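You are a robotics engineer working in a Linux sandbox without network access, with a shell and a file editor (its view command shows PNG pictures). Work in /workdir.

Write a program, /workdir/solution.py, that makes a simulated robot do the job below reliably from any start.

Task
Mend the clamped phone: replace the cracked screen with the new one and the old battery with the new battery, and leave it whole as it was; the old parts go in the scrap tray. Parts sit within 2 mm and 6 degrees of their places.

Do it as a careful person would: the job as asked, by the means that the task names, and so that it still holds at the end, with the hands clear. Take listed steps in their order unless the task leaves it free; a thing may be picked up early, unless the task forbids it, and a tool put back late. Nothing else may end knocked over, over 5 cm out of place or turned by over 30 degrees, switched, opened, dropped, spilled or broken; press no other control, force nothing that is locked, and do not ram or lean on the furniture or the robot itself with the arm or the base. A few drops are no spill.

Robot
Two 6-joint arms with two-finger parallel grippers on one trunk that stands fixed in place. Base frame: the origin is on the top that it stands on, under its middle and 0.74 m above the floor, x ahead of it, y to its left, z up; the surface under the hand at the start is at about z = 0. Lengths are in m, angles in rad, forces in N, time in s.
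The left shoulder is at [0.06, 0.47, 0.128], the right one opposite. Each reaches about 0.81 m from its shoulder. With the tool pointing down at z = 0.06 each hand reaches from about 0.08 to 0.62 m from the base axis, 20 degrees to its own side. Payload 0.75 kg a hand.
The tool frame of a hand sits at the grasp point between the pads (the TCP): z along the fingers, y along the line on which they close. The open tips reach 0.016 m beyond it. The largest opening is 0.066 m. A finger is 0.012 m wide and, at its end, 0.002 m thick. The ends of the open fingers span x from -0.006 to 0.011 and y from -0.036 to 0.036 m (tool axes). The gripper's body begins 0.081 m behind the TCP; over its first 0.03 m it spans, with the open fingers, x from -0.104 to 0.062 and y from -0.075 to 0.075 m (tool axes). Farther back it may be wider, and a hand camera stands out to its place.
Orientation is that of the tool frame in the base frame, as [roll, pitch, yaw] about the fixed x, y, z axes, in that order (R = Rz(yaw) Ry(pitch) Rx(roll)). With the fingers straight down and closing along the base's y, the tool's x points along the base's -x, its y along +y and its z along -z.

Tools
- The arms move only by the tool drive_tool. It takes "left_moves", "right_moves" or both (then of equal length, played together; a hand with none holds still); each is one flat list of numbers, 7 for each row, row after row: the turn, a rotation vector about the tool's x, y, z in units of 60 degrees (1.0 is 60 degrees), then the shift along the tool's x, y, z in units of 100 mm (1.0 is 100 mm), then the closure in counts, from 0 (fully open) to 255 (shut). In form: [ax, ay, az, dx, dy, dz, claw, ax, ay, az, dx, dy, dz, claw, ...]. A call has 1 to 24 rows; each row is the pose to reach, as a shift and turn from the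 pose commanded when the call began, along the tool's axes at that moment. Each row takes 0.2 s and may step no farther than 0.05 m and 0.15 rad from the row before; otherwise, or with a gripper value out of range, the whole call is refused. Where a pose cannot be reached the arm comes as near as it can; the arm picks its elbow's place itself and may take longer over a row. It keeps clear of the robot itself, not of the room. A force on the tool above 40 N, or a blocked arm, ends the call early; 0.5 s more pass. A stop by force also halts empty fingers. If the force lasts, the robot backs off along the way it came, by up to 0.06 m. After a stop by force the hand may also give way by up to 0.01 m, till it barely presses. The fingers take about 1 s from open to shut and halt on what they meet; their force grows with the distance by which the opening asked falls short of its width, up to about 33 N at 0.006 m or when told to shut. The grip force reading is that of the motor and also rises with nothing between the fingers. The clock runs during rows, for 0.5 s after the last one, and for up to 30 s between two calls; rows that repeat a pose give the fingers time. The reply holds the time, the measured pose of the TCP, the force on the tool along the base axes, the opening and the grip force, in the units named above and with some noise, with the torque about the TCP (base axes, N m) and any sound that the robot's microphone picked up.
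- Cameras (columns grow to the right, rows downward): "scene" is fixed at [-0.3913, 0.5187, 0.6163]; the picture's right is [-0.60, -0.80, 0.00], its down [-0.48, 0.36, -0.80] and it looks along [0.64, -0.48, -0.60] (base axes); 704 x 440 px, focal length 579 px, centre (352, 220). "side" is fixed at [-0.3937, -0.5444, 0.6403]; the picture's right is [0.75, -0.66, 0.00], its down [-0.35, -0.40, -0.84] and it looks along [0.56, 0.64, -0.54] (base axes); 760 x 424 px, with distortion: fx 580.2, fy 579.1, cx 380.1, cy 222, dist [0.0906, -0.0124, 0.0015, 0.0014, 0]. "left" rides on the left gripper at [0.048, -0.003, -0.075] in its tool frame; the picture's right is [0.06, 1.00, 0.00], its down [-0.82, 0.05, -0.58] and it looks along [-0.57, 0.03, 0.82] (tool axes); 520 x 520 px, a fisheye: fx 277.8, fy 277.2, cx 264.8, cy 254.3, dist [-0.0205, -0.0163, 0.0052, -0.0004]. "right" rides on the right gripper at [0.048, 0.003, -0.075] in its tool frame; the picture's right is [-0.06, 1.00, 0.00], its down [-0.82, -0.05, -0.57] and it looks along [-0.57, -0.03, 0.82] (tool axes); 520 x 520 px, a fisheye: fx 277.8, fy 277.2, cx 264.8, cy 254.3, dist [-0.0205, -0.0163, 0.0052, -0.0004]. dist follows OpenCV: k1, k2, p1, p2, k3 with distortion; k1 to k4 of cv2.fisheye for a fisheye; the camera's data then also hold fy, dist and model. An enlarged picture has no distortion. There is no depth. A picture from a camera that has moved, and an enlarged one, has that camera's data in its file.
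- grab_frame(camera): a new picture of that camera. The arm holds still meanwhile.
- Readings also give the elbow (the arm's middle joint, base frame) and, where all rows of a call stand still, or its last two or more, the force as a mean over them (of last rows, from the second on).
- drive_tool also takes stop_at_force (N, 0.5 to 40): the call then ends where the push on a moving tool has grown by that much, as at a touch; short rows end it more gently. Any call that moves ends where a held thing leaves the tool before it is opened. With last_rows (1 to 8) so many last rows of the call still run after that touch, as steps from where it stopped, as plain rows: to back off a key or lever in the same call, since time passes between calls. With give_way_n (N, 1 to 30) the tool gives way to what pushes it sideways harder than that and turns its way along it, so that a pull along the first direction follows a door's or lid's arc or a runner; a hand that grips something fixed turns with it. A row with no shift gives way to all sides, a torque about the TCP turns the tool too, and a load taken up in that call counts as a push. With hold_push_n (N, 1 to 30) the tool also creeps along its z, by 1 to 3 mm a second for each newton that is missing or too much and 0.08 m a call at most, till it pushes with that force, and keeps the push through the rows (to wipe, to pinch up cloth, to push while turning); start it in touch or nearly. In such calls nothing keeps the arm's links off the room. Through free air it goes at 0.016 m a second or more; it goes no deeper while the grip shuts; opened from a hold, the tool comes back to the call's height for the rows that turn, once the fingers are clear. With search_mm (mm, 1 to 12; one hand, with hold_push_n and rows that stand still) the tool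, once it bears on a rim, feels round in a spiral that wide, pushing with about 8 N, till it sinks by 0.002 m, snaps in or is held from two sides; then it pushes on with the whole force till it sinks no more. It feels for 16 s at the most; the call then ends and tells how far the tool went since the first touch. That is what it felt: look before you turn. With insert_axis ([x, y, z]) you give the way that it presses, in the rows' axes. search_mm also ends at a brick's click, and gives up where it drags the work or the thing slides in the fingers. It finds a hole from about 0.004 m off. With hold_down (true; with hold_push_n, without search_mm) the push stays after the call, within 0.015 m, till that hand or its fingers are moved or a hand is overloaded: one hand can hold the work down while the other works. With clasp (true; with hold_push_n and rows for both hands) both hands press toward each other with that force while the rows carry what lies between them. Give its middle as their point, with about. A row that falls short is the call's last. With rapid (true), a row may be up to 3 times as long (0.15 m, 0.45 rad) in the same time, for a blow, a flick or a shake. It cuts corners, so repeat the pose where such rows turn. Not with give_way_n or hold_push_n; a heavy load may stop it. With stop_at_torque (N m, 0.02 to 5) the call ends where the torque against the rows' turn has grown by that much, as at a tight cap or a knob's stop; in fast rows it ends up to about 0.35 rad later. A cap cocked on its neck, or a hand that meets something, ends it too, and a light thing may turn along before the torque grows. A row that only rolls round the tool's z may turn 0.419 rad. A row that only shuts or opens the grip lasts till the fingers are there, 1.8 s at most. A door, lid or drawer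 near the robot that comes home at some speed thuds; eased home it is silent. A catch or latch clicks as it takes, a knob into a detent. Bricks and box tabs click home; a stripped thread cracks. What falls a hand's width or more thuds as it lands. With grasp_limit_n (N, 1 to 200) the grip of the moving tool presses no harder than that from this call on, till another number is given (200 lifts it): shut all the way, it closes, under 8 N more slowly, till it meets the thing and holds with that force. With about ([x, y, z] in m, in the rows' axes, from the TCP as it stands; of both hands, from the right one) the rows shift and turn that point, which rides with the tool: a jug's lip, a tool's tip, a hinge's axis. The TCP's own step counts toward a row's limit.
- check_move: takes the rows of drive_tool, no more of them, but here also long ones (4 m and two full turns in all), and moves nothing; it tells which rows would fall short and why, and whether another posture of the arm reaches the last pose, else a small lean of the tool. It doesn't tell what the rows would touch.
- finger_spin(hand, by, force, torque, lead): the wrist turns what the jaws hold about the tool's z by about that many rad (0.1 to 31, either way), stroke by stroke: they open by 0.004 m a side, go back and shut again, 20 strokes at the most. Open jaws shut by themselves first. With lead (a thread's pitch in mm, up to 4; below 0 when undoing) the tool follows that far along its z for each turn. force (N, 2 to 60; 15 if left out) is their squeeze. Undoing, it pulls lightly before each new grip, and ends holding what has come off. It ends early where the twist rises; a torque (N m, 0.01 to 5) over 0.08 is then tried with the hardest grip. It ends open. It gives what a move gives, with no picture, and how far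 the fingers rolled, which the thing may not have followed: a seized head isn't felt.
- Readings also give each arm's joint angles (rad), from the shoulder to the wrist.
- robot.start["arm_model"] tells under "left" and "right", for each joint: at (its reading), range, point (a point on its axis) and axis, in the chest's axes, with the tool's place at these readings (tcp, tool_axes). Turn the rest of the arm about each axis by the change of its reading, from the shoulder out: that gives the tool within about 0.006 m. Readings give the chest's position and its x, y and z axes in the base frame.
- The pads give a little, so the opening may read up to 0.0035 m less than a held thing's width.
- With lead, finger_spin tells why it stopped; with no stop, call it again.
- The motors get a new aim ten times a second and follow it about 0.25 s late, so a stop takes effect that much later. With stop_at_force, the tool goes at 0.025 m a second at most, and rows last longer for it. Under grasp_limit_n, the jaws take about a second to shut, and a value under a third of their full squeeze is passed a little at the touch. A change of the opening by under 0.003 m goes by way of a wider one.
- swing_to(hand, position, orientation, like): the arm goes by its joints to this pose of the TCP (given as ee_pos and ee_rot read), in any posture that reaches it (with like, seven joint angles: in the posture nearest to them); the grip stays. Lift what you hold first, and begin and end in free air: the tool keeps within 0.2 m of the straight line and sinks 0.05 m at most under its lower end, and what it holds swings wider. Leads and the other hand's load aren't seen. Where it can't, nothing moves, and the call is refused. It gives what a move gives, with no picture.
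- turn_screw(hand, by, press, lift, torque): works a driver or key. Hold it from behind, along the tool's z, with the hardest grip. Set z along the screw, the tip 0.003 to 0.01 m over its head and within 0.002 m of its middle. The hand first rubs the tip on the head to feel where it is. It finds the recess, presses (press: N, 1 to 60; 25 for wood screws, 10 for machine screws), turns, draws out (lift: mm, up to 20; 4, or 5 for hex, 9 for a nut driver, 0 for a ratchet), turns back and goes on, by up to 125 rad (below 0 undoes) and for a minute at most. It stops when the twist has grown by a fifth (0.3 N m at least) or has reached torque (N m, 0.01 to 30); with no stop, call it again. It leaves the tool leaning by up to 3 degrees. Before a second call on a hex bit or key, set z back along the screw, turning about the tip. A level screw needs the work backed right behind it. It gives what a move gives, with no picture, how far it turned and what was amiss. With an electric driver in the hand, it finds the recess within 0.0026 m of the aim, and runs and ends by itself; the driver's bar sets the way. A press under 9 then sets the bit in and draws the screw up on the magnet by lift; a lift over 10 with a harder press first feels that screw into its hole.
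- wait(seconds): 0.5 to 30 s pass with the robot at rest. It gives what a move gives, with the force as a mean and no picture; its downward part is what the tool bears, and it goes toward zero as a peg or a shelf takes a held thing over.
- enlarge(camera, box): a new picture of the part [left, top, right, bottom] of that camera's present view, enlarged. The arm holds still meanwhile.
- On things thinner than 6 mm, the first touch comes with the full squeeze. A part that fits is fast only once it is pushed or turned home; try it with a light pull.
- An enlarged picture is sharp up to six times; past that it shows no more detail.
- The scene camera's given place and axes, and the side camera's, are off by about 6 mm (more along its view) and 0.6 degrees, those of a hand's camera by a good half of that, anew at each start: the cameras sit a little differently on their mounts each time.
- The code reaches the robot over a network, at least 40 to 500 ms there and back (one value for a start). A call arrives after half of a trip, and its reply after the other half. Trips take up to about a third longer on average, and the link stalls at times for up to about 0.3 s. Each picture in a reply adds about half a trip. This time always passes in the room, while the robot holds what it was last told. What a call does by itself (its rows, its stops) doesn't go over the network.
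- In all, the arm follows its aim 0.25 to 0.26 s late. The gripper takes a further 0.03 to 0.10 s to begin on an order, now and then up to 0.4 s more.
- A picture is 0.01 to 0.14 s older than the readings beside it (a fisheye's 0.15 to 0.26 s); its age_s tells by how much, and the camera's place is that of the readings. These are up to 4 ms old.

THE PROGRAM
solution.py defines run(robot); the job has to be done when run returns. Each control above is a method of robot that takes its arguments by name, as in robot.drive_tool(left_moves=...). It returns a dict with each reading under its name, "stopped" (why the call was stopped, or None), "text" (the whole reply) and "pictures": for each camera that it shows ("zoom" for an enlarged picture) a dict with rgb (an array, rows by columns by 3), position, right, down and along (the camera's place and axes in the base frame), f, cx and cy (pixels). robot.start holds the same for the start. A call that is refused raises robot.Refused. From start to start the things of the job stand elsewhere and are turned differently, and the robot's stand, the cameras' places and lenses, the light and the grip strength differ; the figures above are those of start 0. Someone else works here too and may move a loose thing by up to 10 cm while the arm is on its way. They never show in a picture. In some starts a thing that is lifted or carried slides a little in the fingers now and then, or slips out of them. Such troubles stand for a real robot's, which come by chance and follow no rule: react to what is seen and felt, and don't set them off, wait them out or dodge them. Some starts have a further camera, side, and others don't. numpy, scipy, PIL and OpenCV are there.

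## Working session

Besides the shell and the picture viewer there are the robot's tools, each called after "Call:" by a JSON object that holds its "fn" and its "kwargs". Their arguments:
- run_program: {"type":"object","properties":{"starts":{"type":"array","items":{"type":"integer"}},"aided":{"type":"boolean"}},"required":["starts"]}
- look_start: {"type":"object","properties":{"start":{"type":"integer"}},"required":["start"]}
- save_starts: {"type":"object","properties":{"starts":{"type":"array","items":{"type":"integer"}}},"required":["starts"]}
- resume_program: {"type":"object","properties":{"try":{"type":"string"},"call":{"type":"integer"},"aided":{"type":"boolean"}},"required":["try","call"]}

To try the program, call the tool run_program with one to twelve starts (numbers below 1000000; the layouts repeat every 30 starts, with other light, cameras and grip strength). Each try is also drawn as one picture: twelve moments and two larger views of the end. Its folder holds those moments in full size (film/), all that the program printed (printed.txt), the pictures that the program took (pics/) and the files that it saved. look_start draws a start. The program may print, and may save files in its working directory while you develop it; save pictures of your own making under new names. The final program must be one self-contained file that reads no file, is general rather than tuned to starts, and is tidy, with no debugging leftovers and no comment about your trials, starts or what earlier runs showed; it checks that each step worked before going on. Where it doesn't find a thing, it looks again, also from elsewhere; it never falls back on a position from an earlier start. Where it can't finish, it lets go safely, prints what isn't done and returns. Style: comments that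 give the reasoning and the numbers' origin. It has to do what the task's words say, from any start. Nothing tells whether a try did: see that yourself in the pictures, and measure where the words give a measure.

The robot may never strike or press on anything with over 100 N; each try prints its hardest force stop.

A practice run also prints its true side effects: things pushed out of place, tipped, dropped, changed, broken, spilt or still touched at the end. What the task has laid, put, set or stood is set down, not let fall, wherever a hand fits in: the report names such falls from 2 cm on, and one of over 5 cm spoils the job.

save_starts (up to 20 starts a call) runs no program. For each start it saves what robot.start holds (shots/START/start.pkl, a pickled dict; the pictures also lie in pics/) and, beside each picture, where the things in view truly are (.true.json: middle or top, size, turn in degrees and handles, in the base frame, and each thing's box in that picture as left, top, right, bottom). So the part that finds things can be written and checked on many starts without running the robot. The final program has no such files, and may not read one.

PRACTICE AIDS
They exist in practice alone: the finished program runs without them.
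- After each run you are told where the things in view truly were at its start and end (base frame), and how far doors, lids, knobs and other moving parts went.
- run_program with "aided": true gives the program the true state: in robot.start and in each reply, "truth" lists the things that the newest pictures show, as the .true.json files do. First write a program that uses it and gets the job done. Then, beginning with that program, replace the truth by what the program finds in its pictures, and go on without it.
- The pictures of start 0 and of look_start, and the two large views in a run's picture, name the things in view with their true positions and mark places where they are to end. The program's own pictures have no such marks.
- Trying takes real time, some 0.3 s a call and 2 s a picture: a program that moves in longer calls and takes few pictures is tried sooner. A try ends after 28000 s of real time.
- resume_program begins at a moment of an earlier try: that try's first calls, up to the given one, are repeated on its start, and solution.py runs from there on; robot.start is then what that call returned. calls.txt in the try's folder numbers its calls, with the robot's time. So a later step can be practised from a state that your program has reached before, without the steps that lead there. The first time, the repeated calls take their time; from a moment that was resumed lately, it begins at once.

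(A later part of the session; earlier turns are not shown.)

```bash
cd /workdir; cat src/1_geometry.py src/2_shapes.py
```

```text
"""Mend the clamped phone.

The cracked screen goes to the scrap tray, the coil plate and the connector bracket are parked on the
bench, the old battery goes to the tray, and then the new battery, the bracket, the coil
and the new screen go in, in the leaflet's order; the last three are pressed till they click.

The arms' readings are off by millimetres and degrees, but they are true over short moves. So each
hand steers by its own camera: it sees the fingers, the part and the clamp in the same picture, and
only the last small step is made on the readings.

Lengths are in mm and angles in rad, except where they go to or come from the robot.
Poses are 4 x 4 matrices.
"""
from itertools import cycle, islice, product, takewhile

import cv2
import numpy as np
from scipy.optimize import linprog
from scipy.spatial.transform import Rotation

UP = np.array([0.0, 0.0, 1.0])


class Trouble(Exception):
    """A step did not work; the text says what was seen or felt."""


def score_of(find):
    return find[1]


def cost_of(option):
    return option[0]


# ---------------------------------------------------------------------------------------- geometry

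def turn(vector):
    return Rotation.from_rotvec(vector).as_matrix()


def turn_vector(rotation):
    return Rotation.from_matrix(rotation).as_rotvec()


def rotation_from(axes):
    """The exact rotation nearest to three rounded axes."""
    return Rotation.from_matrix(np.transpose(axes)).as_matrix()


def pose_of(place=(0, 0, 0), rotation=np.eye(3)):
    pose = np.eye(4)
    pose[:3, :3], pose[:3, 3] = rotation, place
    return pose


def inverse(pose):
    return pose_of(-pose[:3, :3].T @ pose[:3, 3], pose[:3, :3].T)


def carry(pose, points):
    """Points given in the pose's frame, in the frame that the pose itself is given in."""
    return np.asarray(points, float) @ pose[:3, :3].T + pose[:3, 3]


def nudged(pose, change):
    """The pose after a shift (first three) and a turn (last three) in its own axes."""
    return pose @ pose_of(change[:3], turn(change[3:]))


def raised(pose, height):
    return pose_of(height * UP) @ pose


def at_height(pose, height):
    return raised(pose, height - pose[2, 3])


def offset(pose, reference):
    """Shift and turn from the reference to the pose, in the reference's axes."""
    between = inverse(reference) @ pose
    return np.r_[between[:3, 3], turn_vector(between[:3, :3])]


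def heading(pose):
    return np.arctan2(pose[1, 0], pose[0, 0])


def tilt(pose):
    return np.arccos(min(1.0, abs(pose[2, 2])))


def half_turned(pose):
    return pose @ np.diag([-1.0, -1.0, 1.0, 1.0])


def facing(pose, reference):
    """The pose or its half turn, whichever faces more like the reference."""
    return pose if pose[:3, 0] @ reference[:3, 0] >= 0 else half_turned(pose)


def apart(pose, other):
    """The distance over the bench."""
    return np.linalg.norm((pose - other)[:2, 3])


def level(pose):
    return pose_of(pose[:3, 3], turn(heading(pose) * UP))


def pointing_down(yaw):
    """The tool's axes with the fingers straight down and the camera's side toward this yaw."""
    return turn(yaw * UP) @ np.diag([1.0, -1.0, -1.0])


def grid(half, cell):
    """Points of the xy plane, a cell apart, out to half in x and y; the rows go along y."""
    x, y = (np.arange(-round(h / cell), round(h / cell) + 1) * cell for h in half)
    return np.stack(np.meshgrid(x, y, [0.0]), axis=-1)[:, :, 0]


def unit(vectors):
    return vectors / (np.linalg.norm(vectors, axis=-1, keepdims=True) + 1e-12)


# ------------------------------------------------------------------------------------------ shapes
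# A thing is known by its edges. An edge's tone is the way the colour (red, green, blue) changes from
# the shape to its surround; only the sign is relied on, since light and colour cast differ.

DARK = np.array([1, 1, 1]) / 3
LIGHT = -DARK
ORANGE = np.array([-0.7, 0, 0.7])
BLUE = -ORANGE
GREEN = np.array([0.5, -1, 0.5])
RED = np.array([-0.7, 0.7, 0])
SHINY = np.zeros(3)  # bare metal is darker or lighter than its surround by what it mirrors


class Slab:
    """An upright box with rounded corners; without a tone it only hides what is behind it.

    sides names the edges that show well: x and y the low ones, X and Y the high ones. With solid,
    a wall that faces the camera has the top's colour, so the edge that is seen is its foot.
    A telling slab sets its thing apart from others of the same outline.
    """

    def __init__(self, x, y, z, tone=None, corner=0.0, sides="xXyY", gap=2.5, solid=False,
                 bevel=0.0, telling=False):
        self.low, self.high = np.transpose([x, y, z]).astype(float)
        self.tone, self.solid, self.bevel, self.telling = tone, solid, bevel, telling
        points, normals = [], []
        margin = max(corner, 0.8)
        for side in sides:
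            axis, end = "xy".index(side.lower()), int(side.isupper())
            first, last = (y, x)[axis][0] + margin, (y, x)[axis][1] - margin
            if last - first > 0.2:
                for along in np.linspace(first, last, max(4, round((last - first) / gap))):
                    points.append((x[end], along) if axis == 0 else (along, y[end]))
                    normals.append(np.eye(2)[axis] * (2 * end - 1))
        if corner > 1:
            count = 4 * max(2, round(corner * np.pi / 2 / gap))
            for angle in (np.arange(count) + 0.5) * 2 * np.pi / count:
                out = np.array([np.cos(angle), np.sin(angle)])
                points.append(np.where(out > 0, self.high[:2] - corner, self.low[:2] + corner) + corner * out)
                normals.append(out)
        self.points = np.c_[points, np.full(len(points), self.high[2])]
        self.normals = np.c_[normals, np.zeros(len(points))]

    def outline(self, eye):
        """Points on the outline as seen from the eye, and the outline's direction at each."""
        points = self.points - self.bevel * (self.normals + UP)
        if self.solid:
            facing = np.sum((eye - points) * self.normals, axis=1) > 0
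            points[facing, 2] = self.low[2] + self.bevel
        along = np.cross(UP, self.normals)
        return points + self.bevel * unit(np.cross(along, eye - points)), along

    def spans(self, points):
        """Which points are right above or below the box, or in it."""
        return np.all((self.low[:2] < points[:, :2]) & (points[:, :2] < self.high[:2]), axis=1)

    def depths(self, eye, points, margin):
        """How far behind each point its line of sight meets the box, grown sideways by the margin."""
        rays = points - eye + 1e-9
        grown = np.array([margin, margin, 0])
        one, other = (self.low - grown - eye) / rays, (self.high + grown - eye) / rays
        enter, leave = np.minimum(one, other).max(axis=1), np.maximum(one, other).min(axis=1)
        return np.where(enter < leave, (enter - 1) * np.linalg.norm(rays, axis=1), np.inf)

    def hides(self, eye, points):
        return self.depths(eye, points, 0.6) < -0.7

    def crowds(self, eye, points, margin):
        """Which points are seen so close to the box's outline that the two edges blur into one."""
        return np.isfinite(self.depths(eye, points, margin)) & np.isinf(self.depths(eye, points, -margin))


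class Stroke:
    """A straight edge; as the camera sees it, its shape lies to the left of the way it runs."""

    telling = False

    def __init__(self, start, end, shares):
        self.tone = DARK
        self.points = start + shares[:, None] * (end - start)
        self.along = np.tile(unit(end - start), (len(shares), 1))

    def outline(self, eye):
        return self.points, self.along

    def hides(self, eye, points):
        return np.zeros(len(points), bool)


def disk(x, radius, tone, gap):
    return Slab((x - radius, x + radius), (-radius, radius), (0, 0), tone, radius, gap=gap, telling=True)


class Thing:
    """A rigid thing: its shapes, half of its width and length, and where it is believed to be.

    top is the usual height of its frame above the bench when it lies about, and solids are the slabs
    that it is made of. A lost thing has to be searched for; its pose only tells where it was last.
    """

    def __init__(self, name, shapes, half=(0, 0), top=0.0, symmetric=False, solids=None):
        self.name, self.shapes, self.half, self.top, self.symmetric = name, shapes, np.array(half), top, symmetric
        self.solids = solids or shapes
        self.pose, self.lost, self.fixed = None, True, False

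    def corners(self, margin=0.0):
        """Where the corners of the top are, moved outward by the margin."""
        return carry(self.pose, [(x, y, 0) for x in (-1, 1) for y in (-1, 1)] * np.r_[self.half + margin, 0])

    def starts(self, view, guess, others):
        """The poses to fit from, for an outline that was found as if it lay level."""
        return [guess]

    def may_be_at(self, view, pose, others):
        """Whether a pose that fits the edges makes sense otherwise too."""
        return True


class Grasp:
    """A way to take a part: the tip frame in the part's frame, level with its top, and the width between the pads.

    A square grasp closes across the part's width with the fingers normal to it, as it takes to lay the
    part in. Other grasps only serve to move it; they may meet one side higher than the other, by rise.
    """

    def __init__(self, pose, width, square, rise=0.0):
        self.pose, self.width, self.square, self.rise = pose, width, square, rise
        self.opening = min(FULL_OPENING, width + 6)  # the phone's rim leaves no room for more

    def is_like(self, other):
        return apart(self.pose, other.pose) < 10 and abs(self.width - other.width) < 3


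class Part(Thing):
    """A flat part. Its frame is at the middle of its top.

    seat is that frame's place in the clamp's frame, and hover how far above it the part is clear of
    its guides. bite is how far the fingertips reach down its sides: as far as they can without catching
    what is under it, since a shallow grip squeezes the part out. leeway is how far from its middle it
    may be held and still be laid in.
    An old part has the outline of its new twin. They differ by a badge, a patch of colour on the new
    one: its tone, half of its width and length, and the places along y where it may be.
    """

    def __init__(self, name, shapes, half, thickness, bite, seat, hover, leeway=0, clicks=True, symmetric=False,
                 badge=None, new=False):
        super().__init__(name, shapes, half, thickness + 4, symmetric, shapes[:1])
        self.thickness, self.bite, self.seat, self.hover, self.clicks = thickness, bite, pose_of(seat), hover, clicks
        self.leeway, self.badge, self.new = leeway, badge, new
        self.underside = grid(self.half - 2, 1.5).reshape(-1, 3) - thickness * UP
        self.failed = []  # the grasps that have not worked where it now lies

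    def square_grasps(self):
        return [Grasp(pose_of((0, along, 0), pointing_down(yaw)), 2 * self.half[0], True)
                for along in range(-self.leeway, self.leeway + 1, 6) for yaw in (np.pi / 2, -np.pi / 2)]

    def upright_grasps(self):
        """Grasps with the fingers straight down, however the part lies: across its width and, if short, its length."""
        grasps = []
        for axis in (axis for axis in (0, 1) if 2 * self.half[axis] < FULL_OPENING - 5):
            across, run, normal = self.pose[:3, axis], self.pose[:3, 1 - axis], self.pose[:3, 2]
            closing = unit(np.cross(UP, run))
            width = 2 * self.half[axis] * abs(across @ closing) + self.thickness * abs(normal @ closing)
            rise = 2 * self.half[axis] * abs(across[2])
            middle = self.pose[:3, 3] - self.thickness / 2 * (normal @ closing) * closing - rise / 2 * UP
            for share, way in product(np.linspace(-1, 1, 9), (1, -1)):
                place = middle + share * (self.half[1 - axis] - 6) * run
                tip = pose_of(place, pointing_down(np.arctan2(way * run[1], way * run[0])))
                grasps.append(Grasp(inverse(self.pose) @ tip, width, False, rise + 6 * abs(run[2])))
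        return grasps

    def resting(self, pose, others):
        """The pose that the part settles to from this place and heading: the lowest over what is under it."""
        flat = at_height(level(pose), 0)
        plane = np.c_[np.ones(len(self.underside)), self.underside[:, :2]]
        heights = ground(others, carry(flat, self.underside))
        middle, by_x, by_y = linprog([1, 0, 0], -plane, -heights, bounds=(None, None)).x
        return flat @ pose_of(middle * UP, turn(np.arctan([by_y, -by_x, 0]))) @ pose_of(self.thickness * UP)

    def starts(self, view, guess, others):
        eye, pose = view.pose[:3, 3], guess
        for _ in range(2):  # at another height the same outline is elsewhere on the line of sight
            pose = self.resting(pose, others)
            pose[:3, 3] = eye + (guess[:3, 3] - eye) * (pose[2, 3] - eye[2]) / (guess[2, 3] - eye[2])
        return [guess, pose] if tilt(pose) > 0.05 else [guess]

    def may_be_at(self, view, pose, others):
        points = carry(pose, self.underside)
        heights = ground(others, points)
        if np.mean((heights > 0) & (heights > points[:, 2] + 7)) > 0.03:  # it would be inside something
            return False
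        if self.badge is None:
            return True
        tone, half, places = self.badge
        tint = max(np.median(view.plan(pose @ pose_of((0, y, 0)), half, 1)[0] @ -tone) for y in places)
        return (tint > 0.07) == self.new  # it is 0.13 or more on the new parts and 0.01 at most on the old


def ground(things, points):
    """How high the things stand at each point's place; the bench is at 0."""
    heights = np.zeros(len(points))
    for thing in things:
        local = carry(inverse(thing.pose), points)
        for solid in thing.solids:
            heights = np.maximum(heights, solid.spans(local) * (points[:, 2] - local[:, 2] + solid.high[2]))
    return heights


# The things' measures were taken from enlarged pictures, fitted over many views to about 0.1 mm.
# In every frame x runs across the phone, y toward its circuit board and z up.

def clamp_shapes():
    """The clamp and the phone's body; the frame is on the bench under the phone's middle."""
    return [
        Slab((-39.9, 39.9), (-98, 98), (0, 6), DARK, gap=4, solid=True, bevel=1),  # foot plate
        Slab((-19.85, 19.85), (67.2, 78.8), (6, 22.7), ORANGE, 0.5, "xXY", 1.5, bevel=0.6, telling=True),  # jaws
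        Slab((-19.85, 19.85), (-78.8, -67.2), (6, 22.7), ORANGE, 0.5, "xXy", 1.5, bevel=0.6, telling=True),
        Slab((-8, 8), (-100, -80), (6, 23)),  # the clamp's knob
        Slab((-30, 30), (-66, 66), (6, 21)),  # the body and its rim
        Slab((28.5, 30), (-66, 66), (21, 25)), Slab((-30, -28.5), (-66, 66), (21, 25)),
        Slab((-30, 30), (64.5, 66), (21, 26)), Slab((-30, 30), (-66, -64.5), (21, 26)),
    ]


def inside_shapes():
    """What is fixed inside the phone."""
    return [
        Slab((23.05, 26.4), (-49, 27), (21.1, 21.1), ORANGE, sides="xX", gap=3),  # flat cable
        Slab((-26.4, 26.4), (28, 64), (21.1, 22.7), DARK, sides="y", solid=True),  # circuit board
        Slab((-23.8, -8.1), (47.1, 60.8), (22.7, 24.2), LIGHT, gap=1.5),  # its shield
        Slab((-26.5, 26.5), (-64, -50.8), (21.1, 23.6), DARK, sides="Y", solid=True),  # speaker box
        Slab((-4.3, 4.3), (-64, -55.2), (24.8, 24.8), LIGHT, sides="xXY", gap=1),  # charging port
    ]


def screen(name, new):
    """The new screen has a green sticker at the end that goes over the circuit board."""
    shapes = [Slab((-29.8, 29.8), (-66, 66), (-5.5, 0), DARK, 6.7, gap=3, solid=True, bevel=0.3)]
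    if new:
        shapes.append(Slab((-8, 8), (53, 62), (0, 0), GREEN, gap=1.5, telling=True))
    return Part(name, shapes, (29.8, 66), 5.2, 4.2, (0, 0, 29.2), 5.5, leeway=54, symmetric=not new,
                badge=(GREEN, (6, 3), (-57.5, 57.5)), new=new)


def battery(name, new):
    """The new battery is blue and the old one black; the tab goes toward the circuit board."""
    cell = Slab((-17, 17), (-36, 36), (-4, 0), BLUE if new else DARK, 2.3, gap=2, bevel=0.2)
    tab = Slab((-4.45, 4.45), (36, 48.9), (-0.8, -0.3), ORANGE, sides="xXY", gap=1.2, telling=True)
    return Part(name, [cell, tab], (17, 36), 4, 4.0, (0, -11, 25.0), 3.3, leeway=0 if new else 24, clicks=False,
                badge=(BLUE, (14, 32), (0,)), new=new)


def coil():
    plate = Slab((-21.3, 21.3), (-27, 27), (-4, 0), DARK, 0.8, gap=2)
    winding = [disk(0, 17.85, ORANGE, 2.5), disk(0, 6.45, BLUE, 2)]
    return Part("coil plate", [plate, *winding], (21.3, 27), 4, 4.0, (0, -11, 26.9), 2, symmetric=True)


def bracket():
    plate = Slab((-14.8, 14.8), (-6.85, 6.85), (-4, 0), SHINY, gap=1.5)
    holes = [disk(x, 1.25, DARK, 0.6) for x in (-11, 11)]
    return Part("bracket", [plate, *holes], (14.8, 6.85), 4, 4.0, (0, 35, 26.7), 2, symmetric=True)


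def tray():
    """The frame is at the middle of the rim, which is 20 mm above the floor."""
    walls = [Slab(x, y, (-24, 0)) for x, y in (((-75, -70), (-90, 90)), ((70, 75), (-90, 90)),
                                               ((-75, 75), (-90, -85)), ((-75, 75), (85, 90)))]
    return Thing("scrap tray", [Slab((-75, 75), (-90, 90), (-20, 0), RED, 12, gap=5)], (75, 90), 24, True,
                 [Slab((-70, 70), (-85, 85), (-24, -20)), *walls])


# The tip frame has the tool's axes and lies midway between the ends of the fingertips.
TCP_TO_TIP = pose_of((4.3, 0, 16))
FULL_OPENING = 66.0
# A finger's outline as the hand's camera sees it, in the tip frame with y from the pad's face:
# the near root, the two corners of the tip and the far root.
FINGER = np.array([(12.91, 20.66, -42), (5.18, -0.07, 0.04), (-5.1, -0.26, -0.43), (-21.59, 4.44, -45)])
# The ends of the gripper's rail, its camera and its rear mount, from the robot's description.
GRIPPER_BODY = np.array([(x, y * side, -97) for x, y in ((58, 12), (35, 75), (-28, 75), (-108, 22)) for side in (1, -1)])


def finger_points(opening):
    """Points all round the open fingers, with 1 mm to spare; from its 2 x 10 mm end a finger widens as FINGER does."""
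    return np.array([(x, side * (opening / 2 + y), -h) for h in np.arange(0, 27, 1.5) for side in (1, -1)
                     for x in (6.2 + 0.18 * h, 0, -6.1 - 0.37 * h) for y in (-1, 1, 3 + 0.45 * h)])


def finger_corners(opening, side):
    return (FINGER + (0, opening / 2, 0)) * (1, side, 1)


def fingers(opening):
    strokes = []
    for side in (1, -1):
        corners = finger_corners(opening, side)
        for k, (first, last, count) in enumerate(((0, 0.93, 14), (0.2, 0.8, 8), (0.04, 1, 16))):
            shares = np.linspace(first, last, count)
            start, end = corners[k], corners[k + 1]
            strokes.append(Stroke(start, end, shares) if side > 0 else Stroke(end, start, 1 - shares))
    return Thing("fingers", strokes)
```

```bash
cd /workdir; cat src/3_vision.py
```

```text
# ------------------------------------------------------------------------------------------ vision

def camera_pose(picture):
    """The camera's pose as the arm's readings give it."""
    axes = [picture["right"], picture["down"], picture["along"]]
    return pose_of(1000 * np.array(picture["position"]), rotation_from(axes))


class View:
    """A picture from a hand's camera, whole (a fisheye) or enlarged, and that camera's pose."""

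    def __init__(self, picture, pose):
        self.pose = pose
        self.fisheye = picture["dist"] if picture.get("model") == "fisheye" else None
        self.focal = np.array([picture["f"], picture.get("fy", picture["f"])])
        # The given centre counts from a pixel's corner; these shifts make both kinds of picture agree.
        self.centre = np.array([picture["cx"], picture["cy"]]) - (0.3 if self.fisheye is None else 0.65)
        rgb = picture["rgb"].astype(np.float32) / 255
        self.soft = cv2.GaussianBlur(rgb, (0, 0), 0.8)
        self.light = rgb ** 2.2
        self.clear = np.zeros(rgb.shape[:2], np.uint8)
        self.clear[4:-4, 4:-4] = 1
        if self.fisheye is not None:
            rows, columns = np.indices(self.clear.shape)
            self.clear[np.hypot(columns - self.centre[0], rows - self.centre[1]) > 282] = 0  # the lens's rim

    def project(self, points):
        local = carry(inverse(self.pose), points)
        if self.fisheye is None:
            return local[..., :2] / np.maximum(local[..., 2:], 1.0) * self.focal + self.centre
        angle = np.arctan2(np.linalg.norm(local[..., :2], axis=-1), local[..., 2])
        radius = angle * np.polyval([*self.fisheye[::-1], 1], angle ** 2)
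        return unit(local[..., :2]) * radius[..., None] * self.focal + self.centre

    def shows(self, pixels):
        rows, columns = self.clear.shape
        pixels = np.clip(pixels, 0, (columns - 1, rows - 1)).astype(int)
        return self.clear[pixels[..., 1], pixels[..., 0]] > 0

    def blank_fingers(self, tip, opening):
        """Rule out the fingers and all of the gripper beyond them."""
        covered = np.zeros_like(self.clear)
        for side in (1, -1):
            near, first, second, far = finger_corners(opening, side)
            ring = [first, second, far + 0.6 * (far - second), far + (10, 40 * side, -30),
                    near + 0.7 * (near - first), first]
            edge = np.concatenate([np.linspace(a, b, 12) for a, b in zip(ring, ring[1:])])
            cv2.fillPoly(covered, [np.clip(self.project(carry(tip, edge)), -3000, 3000).astype(np.int32)], 1)
        rim = 2 * int(self.focal[0] / 70) + 1  # 4 fisheye pixels
        self.clear[cv2.dilate(covered, np.ones((rim, rim), np.uint8)) > 0] = 0

    def plan(self, pose, half, cell):
        """The pose's xy plane as seen from straight above (rows along y), and where it is in sight."""
        pixels = self.project(carry(pose, grid(half, cell)))
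        return sample(self.soft, pixels), self.shows(pixels)


def sample(image, pixels):
    flat = pixels.astype(np.float32).reshape(len(pixels), -1, 2)
    values = cv2.remap(image, flat, None, cv2.INTER_LINEAR, borderMode=cv2.BORDER_REPLICATE)
    return values.reshape(*pixels.shape[:-1], -1)


def toned(steps, tones):
    """How well colour steps agree with the edges' tones."""
    return np.where(tones.any(axis=-1), np.sum(steps * tones, axis=-1), np.linalg.norm(steps, axis=-1) / 1.7)


class Edges:
    """The points of a thing's edges that a view should show, if the thing is at the given pose."""

    def __init__(self, view, thing, pose, covers):
        self.view = view
        eye = carry(inverse(pose), view.pose[:3, 3])
        found = []
        for number, shape in enumerate(thing.shapes):
            if shape.tone is not None:
                points, along = shape.outline(eye)
                seen = view.shows(view.project(carry(pose, points)))
                for other in thing.shapes:
                    if other is not shape:
                        seen &= ~other.hides(eye, points)
                found.append((points, along, np.tile(shape.tone, (len(seen), 1)), np.full(len(seen), number), seen))
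        points, *found, seen = map(np.concatenate, zip(*found))
        for cover in covers:
            if apart(cover.pose, pose) < np.linalg.norm(cover.half) + np.linalg.norm(thing.half) + 30:
                into = inverse(cover.pose) @ pose
                line = carry(into, eye), carry(into, points)
                seen &= ~cover.solids[0].crowds(*line, 4 * np.linalg.norm(line[0]) / view.focal[0])  # 4 pixels
                for solid in cover.solids:
                    seen &= ~solid.hides(*line)
        self.points, along, self.tones, self.owners = (values[seen] for values in (points, *found))
        self.pixels = view.project(carry(pose, self.points))
        self.along = unit(view.project(carry(pose, self.points + 0.1 * along)) - self.pixels)
        self.across = self.along[:, ::-1] * (-1, 1)
        self.found, self.strength = self.pixels, np.zeros(len(self.points))

    def seek(self, reach):
        """Find the picture's own edge within reach pixels across each point."""
        if not len(self.points):
            return self
        steps = np.arange(-reach - 3, reach + 3.1, 0.5)
        strips = (self.pixels[:, None, None] + steps[:, None, None] * self.across[:, None, None]
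                  + np.array([-2, 0, 2])[:, None] * self.along[:, None, None])
        colour = sample(self.view.soft, strips).mean(axis=2)
        change, steps = colour[:, 4:] - colour[:, :-4], steps[2:-2]
        fit = toned(change, self.tones[:, None])
        peak = (fit >= np.roll(fit, 1, axis=1)) & (fit > np.roll(fit, -1, axis=1)) & (abs(steps) <= reach)
        best = np.argmax(peak * np.sqrt(np.maximum(fit, 0)) * np.exp(-0.5 * (steps / reach) ** 2), axis=1)
        chosen = np.arange(len(best)), best
        # Grain makes steps of about 0.008; one of 0.04 is surely an edge.
        self.strength = peak[chosen] * np.clip((fit[chosen] - 0.008) / 0.03, 0, 1)
        # The lens blurs light, not grey values, so the edge is the centroid of the slope in linear light.
        light = sample(self.view.light, strips).mean(axis=2)
        slope = np.maximum(np.sum((light[:, 3:-1] - light[:, 1:-3]) * change[chosen][:, None], axis=2), 0)
        place = steps[best]
        for _ in range(3):
            weight = slope ** 2 * np.exp(-0.5 * ((steps - place[:, None]) / 1.3) ** 2)
            place = (weight @ steps + 1e-15 * place) / (weight.sum(axis=1) + 1e-15)
        self.found = self.pixels + place[:, None] * self.across
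        return self

    def misses(self, pose):
        return np.sum((self.view.project(carry(pose, self.points)) - self.found) * self.across, axis=1)


def fit(views, thing, pose, expected, spread, reaches, covers=()):
    """Refine the pose till the thing's edges lie on those of the pictures.

    spread (shift and turn, or all six of their parts) says how far it is likely to be from the expected
    pose; that settles what the pictures leave open. Edges that disagree with the rest lose their weight.
    """
    stiffness = np.repeat(spread, 6 // len(spread)) ** -2.0
    probes = np.diag([0.01] * 3 + [1e-4] * 3)
    for reach in reaches:
        edges = [Edges(view, thing, pose, covers).seek(reach) for view in views]
        strength = np.concatenate([e.strength for e in edges])
        for round_ in range(1, 5):
            misses, *moved = (np.concatenate([e.misses(p) for e in edges])
                              for p in [pose] + [nudged(pose, probe) for probe in probes])
            slopes = (np.transpose(moved) - misses[:, None]) / probes.diagonal()
            weight = strength / (1 + (misses / max(0.5, reach / 2 / round_)) ** 2) ** 2
            pose = nudged(pose, -np.linalg.solve(slopes.T @ (slopes * weight[:, None]) + np.diag(stiffness),
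                                                 slopes.T @ (weight * misses) + stiffness * offset(pose, expected)))
    return pose


def agreement(views, thing, pose, covers=()):
    """The share of the thing's edges that the pictures bear out.

    For a thing that may have moved, and so be mistaken, it is little more than that of a telling shape.
    """
    edges = [Edges(view, thing, pose, covers).seek(2) for view in views]
    good = np.concatenate([(abs(e.misses(pose)) < 1.2) & (e.strength > 0.2) for e in edges])
    owners = np.concatenate([e.owners for e in edges])
    if len(good) < 25:
        return 0.0
    shares = [good[owners == k].mean() + 0.2 for k, shape in enumerate(thing.shapes)
              if shape.telling and not thing.fixed and np.sum(owners == k) >= 8]
    return min([good.mean()] + shares)


def slide(view, thing, pose, span, covers=()):
    """Shift the pose in its own plane, by up to span, to where the edges agree best."""
    edges = Edges(view, thing, pose, covers)
    if len(edges.points) < 10:
        return pose
    soft = cv2.GaussianBlur(view.soft, (0, 0), 1.6)
    steps = np.linspace(-span, span, 25)
    shifts = np.stack(np.meshgrid(steps, steps, [0.0]), axis=-1).reshape(-1, 3)
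    pixels = view.project(carry(pose, edges.points + shifts[:, None]))
    change = sample(soft, pixels + 1.5 * edges.across) - sample(soft, pixels - 1.5 * edges.across)
    score = np.mean(np.tanh(toned(change, edges.tones) / 0.06) * view.shows(pixels), axis=1)
    return pose @ pose_of(shifts[np.argmax(score)])


def follow(views, thing, expected, spread, covers=()):
    """The thing's pose near the expected one, and its agreement. The first view is the fisheye's.

    A fit can lock on to a neighbouring edge. So it looks no farther than the spread calls for, and
    a wide one starts both as expected and from the best shift.
    """
    if max(spread) < 1:
        pose = fit(views, thing, expected, expected, spread, (4, 3, 2), covers)
        return pose, agreement(views, thing, pose, covers)
    results = []
    for pose in (expected, slide(views[0], thing, expected, 3 * max(spread), covers)):
        pose = fit(views[:1], thing, pose, expected, spread, (7, 5, 3, 2), covers)
        if len(views) > 1:
            pose = fit(views, thing, pose, expected, spread, (6, 4, 3, 2), covers)
        results.append((pose, agreement(views, thing, pose, covers)))
    return max(results, key=score_of)


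def edge_votes(view, place, cells, cell, tone):
    """For 24 directions, how much each cell of a level square looks like an edge that faces that way."""
    plan, seen = view.plan(pose_of(place), [cells * cell] * 2, cell)
    plan = cv2.GaussianBlur(plan, (0, 0), 1.1)
    by_x, by_y = cv2.Sobel(plan, -1, 1, 0, scale=0.35), cv2.Sobel(plan, -1, 0, 1, scale=0.35)
    seen = cv2.erode(seen.astype(np.uint8), np.ones((3, 3), np.uint8))
    return [np.tanh(toned(by_x * np.cos(a) + by_y * np.sin(a), tone) / 0.05).astype(np.float32) * seen
            for a in np.arange(24) * np.pi / 12]


def outline_scores(view, thing, place, radius):
    """Try the thing's top outlines, lying level, at every spot and yaw within radius of the place.

    Gives each spot's best score and yaw, and the distance between spots.
    """
    cell = np.clip(max(thing.half) / 22, 0.8, 4.5)
    shapes = [shape for shape in thing.shapes if shape.tone is not None]
    extent = max(np.linalg.norm(shape.points[:, :2], axis=1).max() for shape in shapes)
    inner, border = round(radius / cell), int(extent / cell) + 1
    votes = [edge_votes(view, place + shape.high[2] * UP, inner + border, cell, shape.tone) for shape in shapes]
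    size = 2 * inner + 1
    best, best_yaw = np.full((size, size), -np.inf), np.zeros((size, size))
    for yaw in np.arange(0, np.pi if thing.symmetric else 2 * np.pi, 1.5 * cell / extent):
        score = np.zeros((size, size), np.float32)
        for shape, maps in zip(shapes, votes):
            stride = max(1, len(shape.points) // 30)
            points = np.round(shape.points[::stride] @ turn(yaw * UP).T / cell).astype(int) + border
            facing = np.arctan2(shape.normals[::stride, 1], shape.normals[::stride, 0]) + yaw
            for (x, y, _), k in zip(points, np.round(facing * 12 / np.pi).astype(int) % 24):
                score += maps[k][y:y + size, x:x + size] / len(points)
        best_yaw[score > best] = yaw
        best = np.maximum(best, score)
    return best, best_yaw, cell


def search(view, thing, place, radius, covers=()):
    """The thing's likeliest pose within radius of the place in this view, and its agreement."""
    scores, yaws, cell = outline_scores(view, thing, place, radius)
    best = None, 0.0
    for _ in range(16):
        row, column = np.unravel_index(np.argmax(scores), scores.shape)
        scores[max(0, row - 7):row + 8, max(0, column - 7):column + 8] = -np.inf
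        spot = (np.array([column, row]) - len(scores) // 2) * cell
        for start in thing.starts(view, pose_of(place + np.r_[spot, 0], turn(yaws[row, column] * UP)), covers):
            pose = fit([view], thing, start, start, (8.0, 0.06), (7, 5, 4, 3, 2), covers)
            score = agreement([view], thing, pose, covers)
            if 0.3 < score < 0.95:  # a side may have caught on a shadow; a wider pass frees it
                again = fit([view], thing, pose, start, (8.0, 0.06), (10, 8, 6, 4, 3, 2), covers)
                pose, score = max((pose, score), (again, agreement([view], thing, again, covers)), key=score_of)
            # The leaflet's pictures of the parts fit only at a wrong height or slant, and a thing that
            # is mostly out of sight can't be told from others.
            if (score > best[1] and abs(pose[2, 3] - place[2]) < 30 and tilt(pose) < tilt(start) + 0.3
                    and in_sight(view, thing, pose) > 0.45 and thing.may_be_at(view, pose, covers)):
                best = pose, score
        if best[1] > 0.9 or np.isinf(scores).all():
            break
    return best


def search_jointly(views, thing, place, radius, heights, covers):
    """The pose that several views from different sides bear out best, and its mean agreement.

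    Among clutter one view alone may favour a chance outline, and it tells little of a thing's tilt.
    """
    best = None, 0.0
    for view, height in product(views, heights):
        guess, _ = search(view, thing, np.r_[place, height], radius, covers)
        if guess is not None:
            pose = fit(views, thing, guess, guess, (8.0, 0.2), (10, 7, 5, 4, 3, 2), covers)
            # Each view's own pose may be off by a mm or two.
            score = np.mean([agreement([each], thing, fit([each], thing, pose, pose, (2, 0.015), (5, 4, 3, 2), covers), covers)
                             for each in views])
            if score > best[1] and thing.may_be_at(view, pose, covers):
                best = pose, score
        if best[1] > 0.85:
            break
    return best


def in_sight(view, thing, pose):
    """The share that is in the picture of the least visible of the thing's outline and telling shapes."""
    shapes = [shape for k, shape in enumerate(thing.shapes) if shape.telling or k == 0]
    return min(view.shows(view.project(carry(pose, shape.points))).mean() for shape in shapes)
```

```bash
cd /workdir; cat src/4_hand.py
```

```text
# -------------------------------------------------------------------------------------------- arms
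# The joints are waist, shoulder, elbow, forearm, wrist and roll. Each is a spring toward its command:
# it sags under the arm's weight, and stops short by its friction on whichever side it comes from.
# The figures were measured by moving each joint to and fro with the tool pointing down.

TURNING = [0, 1, 3, 4, 5, 6]  # their places among the seven readings
STIFFNESS = np.array([43, 265, 227, 10.4, 37, 10.4])  # N m / rad
SAG = np.array([[0, 4.3, -9, 0.7, -0.9, 0.4], [0, -52, 0, 0, 0, 0]]) / 1000  # rad, and rad per m of reach
FRICTION = np.array([[4.0, -3.6, 6.4, 2.0, 1.4, 4.0], [0, 33, 0, 0, 0, 0]]) / 1000
LEAST_STEP = np.array([0.8, 0.5, 0.7, 2.0, 1.0, 3.0]) / 1000  # about 0.3 mm at the tips; finer ones only scatter
STILL = np.zeros(6, int)
EASY_REACH = 565  # pointing down at the bench, the arm is stretched straight at 590 mm from its shoulder
OUTWARD = pointing_down(np.pi)  # the camera looks away from the robot


class Chain:
    """An arm's links, from the robot's own model of them, ending in the tip frame."""

    def __init__(self, start, side):
        model = {key: np.array(value, float) for key, value in start["arm_model"][side].items()}
        chest = pose_of(1000 * np.array(start["chest position"]), rotation_from(start["chest axes"]))
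        self.zero, self.limits = model["at"][TURNING], model["range"][TURNING]
        self.points = carry(chest, 1000 * model["point"][TURNING])
        self.axes = unit(model["axis"][TURNING] @ chest[:3, :3].T)
        self.tip = chest @ pose_of(1000 * model["tcp"], rotation_from(model["tool_axes"])) @ TCP_TO_TIP

    def forward(self, joints):
        """The tip's pose, and its shift and turn per rad of each joint."""
        pose, axes, points = np.eye(4), [], []
        for axis, point, rotation in zip(self.axes, self.points, turn(self.axes * (joints - self.zero)[:, None])):
            axes.append(pose[:3, :3] @ axis)
            points.append(carry(pose, point))
            pose = pose @ pose_of(point - rotation @ point, rotation)
        pose = pose @ self.tip
        return pose, np.vstack([np.cross(axes, pose[:3, 3] - points).T, np.transpose(axes)])

    def backward(self, pose, joints):
        """The joint angles, near the given ones, that put the tip at the pose."""
        for _ in range(40):
            now, slopes = self.forward(joints)
            step = np.linalg.solve(slopes, np.r_[(pose - now)[:3, 3], turn_vector(pose[:3, :3] @ now[:3, :3].T)])
            if abs(step).max() < 1e-6:
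                return joints + step
            joints = joints + step * min(1, 0.3 / abs(step).max())
        raise Trouble("a place is out of the arm's reach")


class Ear:
    """Listens to the phone's catches, which snap as they take and pop as they let go."""

    snapped = False

    def hear(self, reply):
        heard = str(reply.get("heard", ""))
        self.snapped = (self.snapped or "snap" in heard or "click" in heard) and "pop" not in heard


class Hand:
    """An arm with its gripper and camera. Poses are those of the tip frame, as they truly are."""

    def __init__(self, robot, side, ear):
        self.robot, self.side, self.ear = robot, side, ear
        self.chain = Chain(robot.start, side)
        self.errors = np.zeros(6)  # the true joint angles minus those read
        self.shortfall = np.zeros((3, 6))  # what each joint needs beyond FRICTION, by its way (0, 1, -1)
        self.claw = 0
        # What the fingers hold, by which grasp, its pose in the tip frame, and where the tip was when they took it.
        self.part, self.grasp, self.hold, self.taken_at = None, None, None, None
        self.corrected_at = None
        self.read(robot.start)
        self.command = self.joints
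        self.mount = inverse(self.tip) @ camera_pose(robot.start["pictures"][side])

    def read(self, reply):
        tcp = pose_of(1000 * np.array(reply[self.side + "_ee_pos"]),
                      Rotation.from_euler("xyz", reply[self.side + "_ee_rot"]).as_matrix())
        # The tool's pose is given more finely than the joint angles, so they are worked out from it.
        self.joints = self.chain.backward(tcp @ TCP_TO_TIP, np.array(reply[self.side + "_joint angles"])[TURNING])
        self.opening = 1000 * reply[self.side + "_opening"]
        self.ear.hear(reply)
        return reply

    def check_hold(self):
        if self.part and self.opening < self.grasp.width - 6:
            part, self.part = self.part, None
            part.pose, part.lost = self.tip @ self.hold, True
            raise Trouble(f"the {part.name} has left the fingers")

    @property
    def tip(self):
        return self.chain.forward(self.joints + self.errors)[0]

    def reach(self, places):
        """How far over the bench the places are from the shoulder."""
        return np.linalg.norm(np.asarray(places)[..., :2] - self.chain.points[0, :2], axis=-1)

    def room(self, pose):
        """How far the gripper at this pose stays from the robot's mast (33 mm in radius) and the arm's turret (60)."""
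        body = carry(pose, GRIPPER_BODY)[:, :2]
        return min(np.linalg.norm(body, axis=1).min() - 33, self.reach(body).min() - 60)

    def viewpoint(self, place, aside=0.0):
        """The pose for a look from this place: within easy reach, clear of the robot, swung aside by the waist."""
        shoulder = self.chain.points[0] * (1, 1, 0)
        reach = min(self.reach(place), EASY_REACH - 0.3 * place[2])
        out = turn(aside / reach * UP) @ unit((place - shoulder) * (1, 1, 0))
        poses = [pose_of(shoulder + reach * out + (ahead, 0, place[2]), OUTWARD) for ahead in range(200, -1, -10)]
        return list(takewhile(lambda pose: self.room(pose) > 40, poses))[-1]

    def joints_for(self, pose):
        """The readings that the arm will give at this pose."""
        joints = self.chain.backward(pose, self.joints + self.errors) - self.errors
        joints[5] = (joints[5] + np.pi) % (2 * np.pi) - np.pi
        if np.any(joints < self.chain.limits[:, 0] + 0.02) or np.any(joints > self.chain.limits[:, 1] - 0.02):
            raise Trouble("a place is beyond the range of the arm's joints")
        return joints

    def command_for(self, joints, way):
        """The command that brings each joint to rest at its angle when it moves the given way."""
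        reach = np.array([1, abs(self.chain.forward(joints)[1][2, 1]) / 1000])
        return joints + reach @ SAG + way * (reach @ FRICTION) + self.shortfall[way, range(6)]

    def tcp_at(self, joints):
        return self.chain.forward(joints)[0] @ inverse(TCP_TO_TIP)

    def swing(self, command):
        """Give the joints this command outright."""
        tcp = self.tcp_at(command)
        self.read(self.robot.swing_to(
            hand=self.side, position=(tcp[:3, 3] / 1000).tolist(), like=np.insert(command, 2, 0).tolist(),
            orientation=Rotation.from_matrix(tcp[:3, :3]).as_euler("xyz").tolist()))
        self.command = command

    def drive(self, commands, stride=45):
        """Go through these commands in rows of at most stride mm and 0.13 rad."""
        rows = [self.command]
        for command in commands:
            change = offset(self.tcp_at(command), self.tcp_at(rows[-1]))
            count = int(max(np.linalg.norm(change[:3]) / stride, np.linalg.norm(change[3:]) / 0.13)) + 1
            rows.extend(np.linspace(rows[-1], command, count + 1)[1:])
        for first in range(1, len(rows), 24):
            moves = []
            for row in rows[first:first + 24]:
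                change = offset(self.tcp_at(row), self.tcp_at(rows[first - 1]))
                moves += [*(change[3:] * 3 / np.pi).tolist(), *(change[:3] / 100).tolist(), self.claw]
            reply = self.read(self.robot.drive_tool(**{self.side + "_moves": moves}))
            self.command = rows[first:first + 24][-1]
            if reply["stopped"]:
                self.relax()  # meanwhile the fingers close if they are empty
            self.check_hold()
            if reply["stopped"]:
                raise Trouble(reply["stopped"])

    def arrive(self, commands, joints):
        """Drive, give the joints time to follow, and then slacken their springs, or they would creep on."""
        self.drive(commands + 3 * commands[-1:] + [self.command_for(joints, STILL)])

    def relax(self):
        """Stay here without pushing on anything."""
        self.swing(self.command_for(self.joints, STILL))

    def step(self, goal):
        """A short move to the goal. Gives the way each joint went and by how much it fell short."""
        wanted = self.joints_for(goal)
        way = way_of(wanted - self.joints)
        self.arrive([self.command_for(np.where(way, wanted, self.joints), way)], wanted)
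        return way, wanted - self.joints

    def is_at(self, goal, half, tolerance):
        """Whether a rectangle around the tip is within tolerance of the goal: across, along and up."""
        along, across, up, roll, pitch, yaw = abs(offset(self.tip, goal))
        misses = across + yaw * half[1], along + yaw * half[0], up + roll * half[0] + pitch * half[1]
        return np.all(np.array(misses) <= tolerance)

    def settle(self, goal, half, tolerance):
        """Step through free air till the goal is met; a step lands within about 0.5 mm."""
        for _ in range(10):
            if self.is_at(goal, half, tolerance):
                return
            way, short = self.step(goal)
            self.shortfall[way, range(6)] += 0.15 * abs(way) * np.clip(short, -0.006, 0.006)
            self.shortfall = np.clip(self.shortfall, -0.005, 0.005)  # any more is an obstacle, not friction

    def touch_down(self, goal, half, tolerance):
        """Step to a goal where something may be met; the arm is so soft that 1 mm too deep is 1 N."""
        for _ in range(3):
            self.step(goal)
            if self.is_at(goal, half, tolerance):
                return

    def yaw_to(self, goal):
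        """The turn about the vertical to the goal, the way round that the waist and roll joints allow."""
        return self.chain.forward(self.joints)[1][5, [0, 5]] @ (self.joints_for(goal) - self.joints)[[0, 5]]

    def glide(self, goal, stride=22):
        """Move along a straight line, stride mm a row."""
        start, yaw = self.tip, self.yaw_to(goal)
        lean = turn_vector(turn(-yaw * UP) @ goal[:3, :3] @ start[:3, :3].T)
        shift = (goal - start)[:3, 3]
        count = int(max(np.linalg.norm(shift) / stride, (abs(yaw) + np.linalg.norm(lean)) / 0.1)) + 1
        joints, commands = self.joints, []
        for share in np.arange(1, count + 1) / count:
            pose = pose_of(start[:3, 3] + share * shift, turn(share * yaw * UP) @ turn(share * lean) @ start[:3, :3])
            before, joints = joints, self.chain.backward(pose, joints + self.errors) - self.errors
            commands.append(self.command_for(joints, way_of(count * (joints - before))))
        self.arrive(commands, joints)

    def push(self, force):
        """Bear straight down with this force (N).

        A command straight below the tool would also push sideways, as the joints differ in stiffness;
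        so each joint's spring is wound up by just the torque that the force needs of it.
        """
        torque = -force * self.chain.forward(self.joints)[1][2] / 1000
        way = np.sign(torque).astype(int) * (0, 1, 1, 0, 0, 0)
        self.drive(3 * [self.command_for(self.joints, way) + torque / STIFFNESS], stride=4)

    def open_to(self, width):
        self.claw = int(round(255 * max(0, 1 - width / FULL_OPENING)))
        self.drive([self.command] * 2)

    def snap(self):
        """A picture from the arm at rest; it is older than the readings, and at times the joints creep on."""
        for _ in range(5):
            before = self.tip
            self.read(self.robot.wait(seconds=0.5))
            self.check_hold()
            if np.linalg.norm((self.tip - before)[:3, 3]) < 0.2:
                break
        return self.robot.grab_frame(camera=self.side)["pictures"][self.side]

    def look(self, focus=None):
        """A whole view and, where that shows more, an enlarged one of the points in focus."""
        whole = self.snap()
        views = [View(whole, self.tip @ self.mount)]
        if focus is not None:
            pixels = views[0].project(focus)
            box = np.clip(np.r_[pixels.min(axis=0), pixels.max(axis=0)], 0, len(whole["rgb"]) - 1).astype(int)
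            if 30 < min(box[2:] - box[:2]) and max(box[2:] - box[:2]) < 330:
                zoom = self.robot.enlarge(camera=self.side, box=box.tolist())["pictures"]["zoom"]
                views.append(View(zoom, views[0].pose @ inverse(camera_pose(whole)) @ camera_pose(zoom)))
        for view in views:
            view.blank_fingers(self.tip, self.opening)
        return views

    def find_fingers(self):
        """Find how the camera sits to the open fingers, which is off by a few mm from what is given."""
        view, shape = View(self.snap(), self.tip @ self.mount), fingers(FULL_OPENING)
        starts = [slide(view, shape, self.tip @ pose_of(depth * UP), 10) for depth in (-5, 0, 5)]
        poses = [fit([view], shape, start, start, (4, 0.005), (12, 8, 6, 4, 3, 2)) for start in starts]
        scores = [agreement([view], shape, pose) for pose in poses]
        if max(scores) > 0.88:
            self.mount = inverse(poses[np.argmax(scores)]) @ view.pose
        return max(scores) > 0.88

    def correct(self, change, views):
        """Take in that the hand, with its views, is truly at change times its believed pose."""
        self.errors = self.chain.backward(change @ self.tip, self.joints + self.errors) - self.joints
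        self.corrected_at = self.joints
        for view in views:
            view.pose = change @ view.pose

    def doubt(self):
        """How far off the tip may be, in shift and turn: little while the arm stands as it did when corrected."""
        if self.corrected_at is not None and abs(self.joints - self.corrected_at).max() < 0.2:
            return 0.5, 0.005
        return 2, 0.015


def way_of(change):
    return np.where(abs(change) > LEAST_STEP, np.sign(change), 0).astype(int)
```

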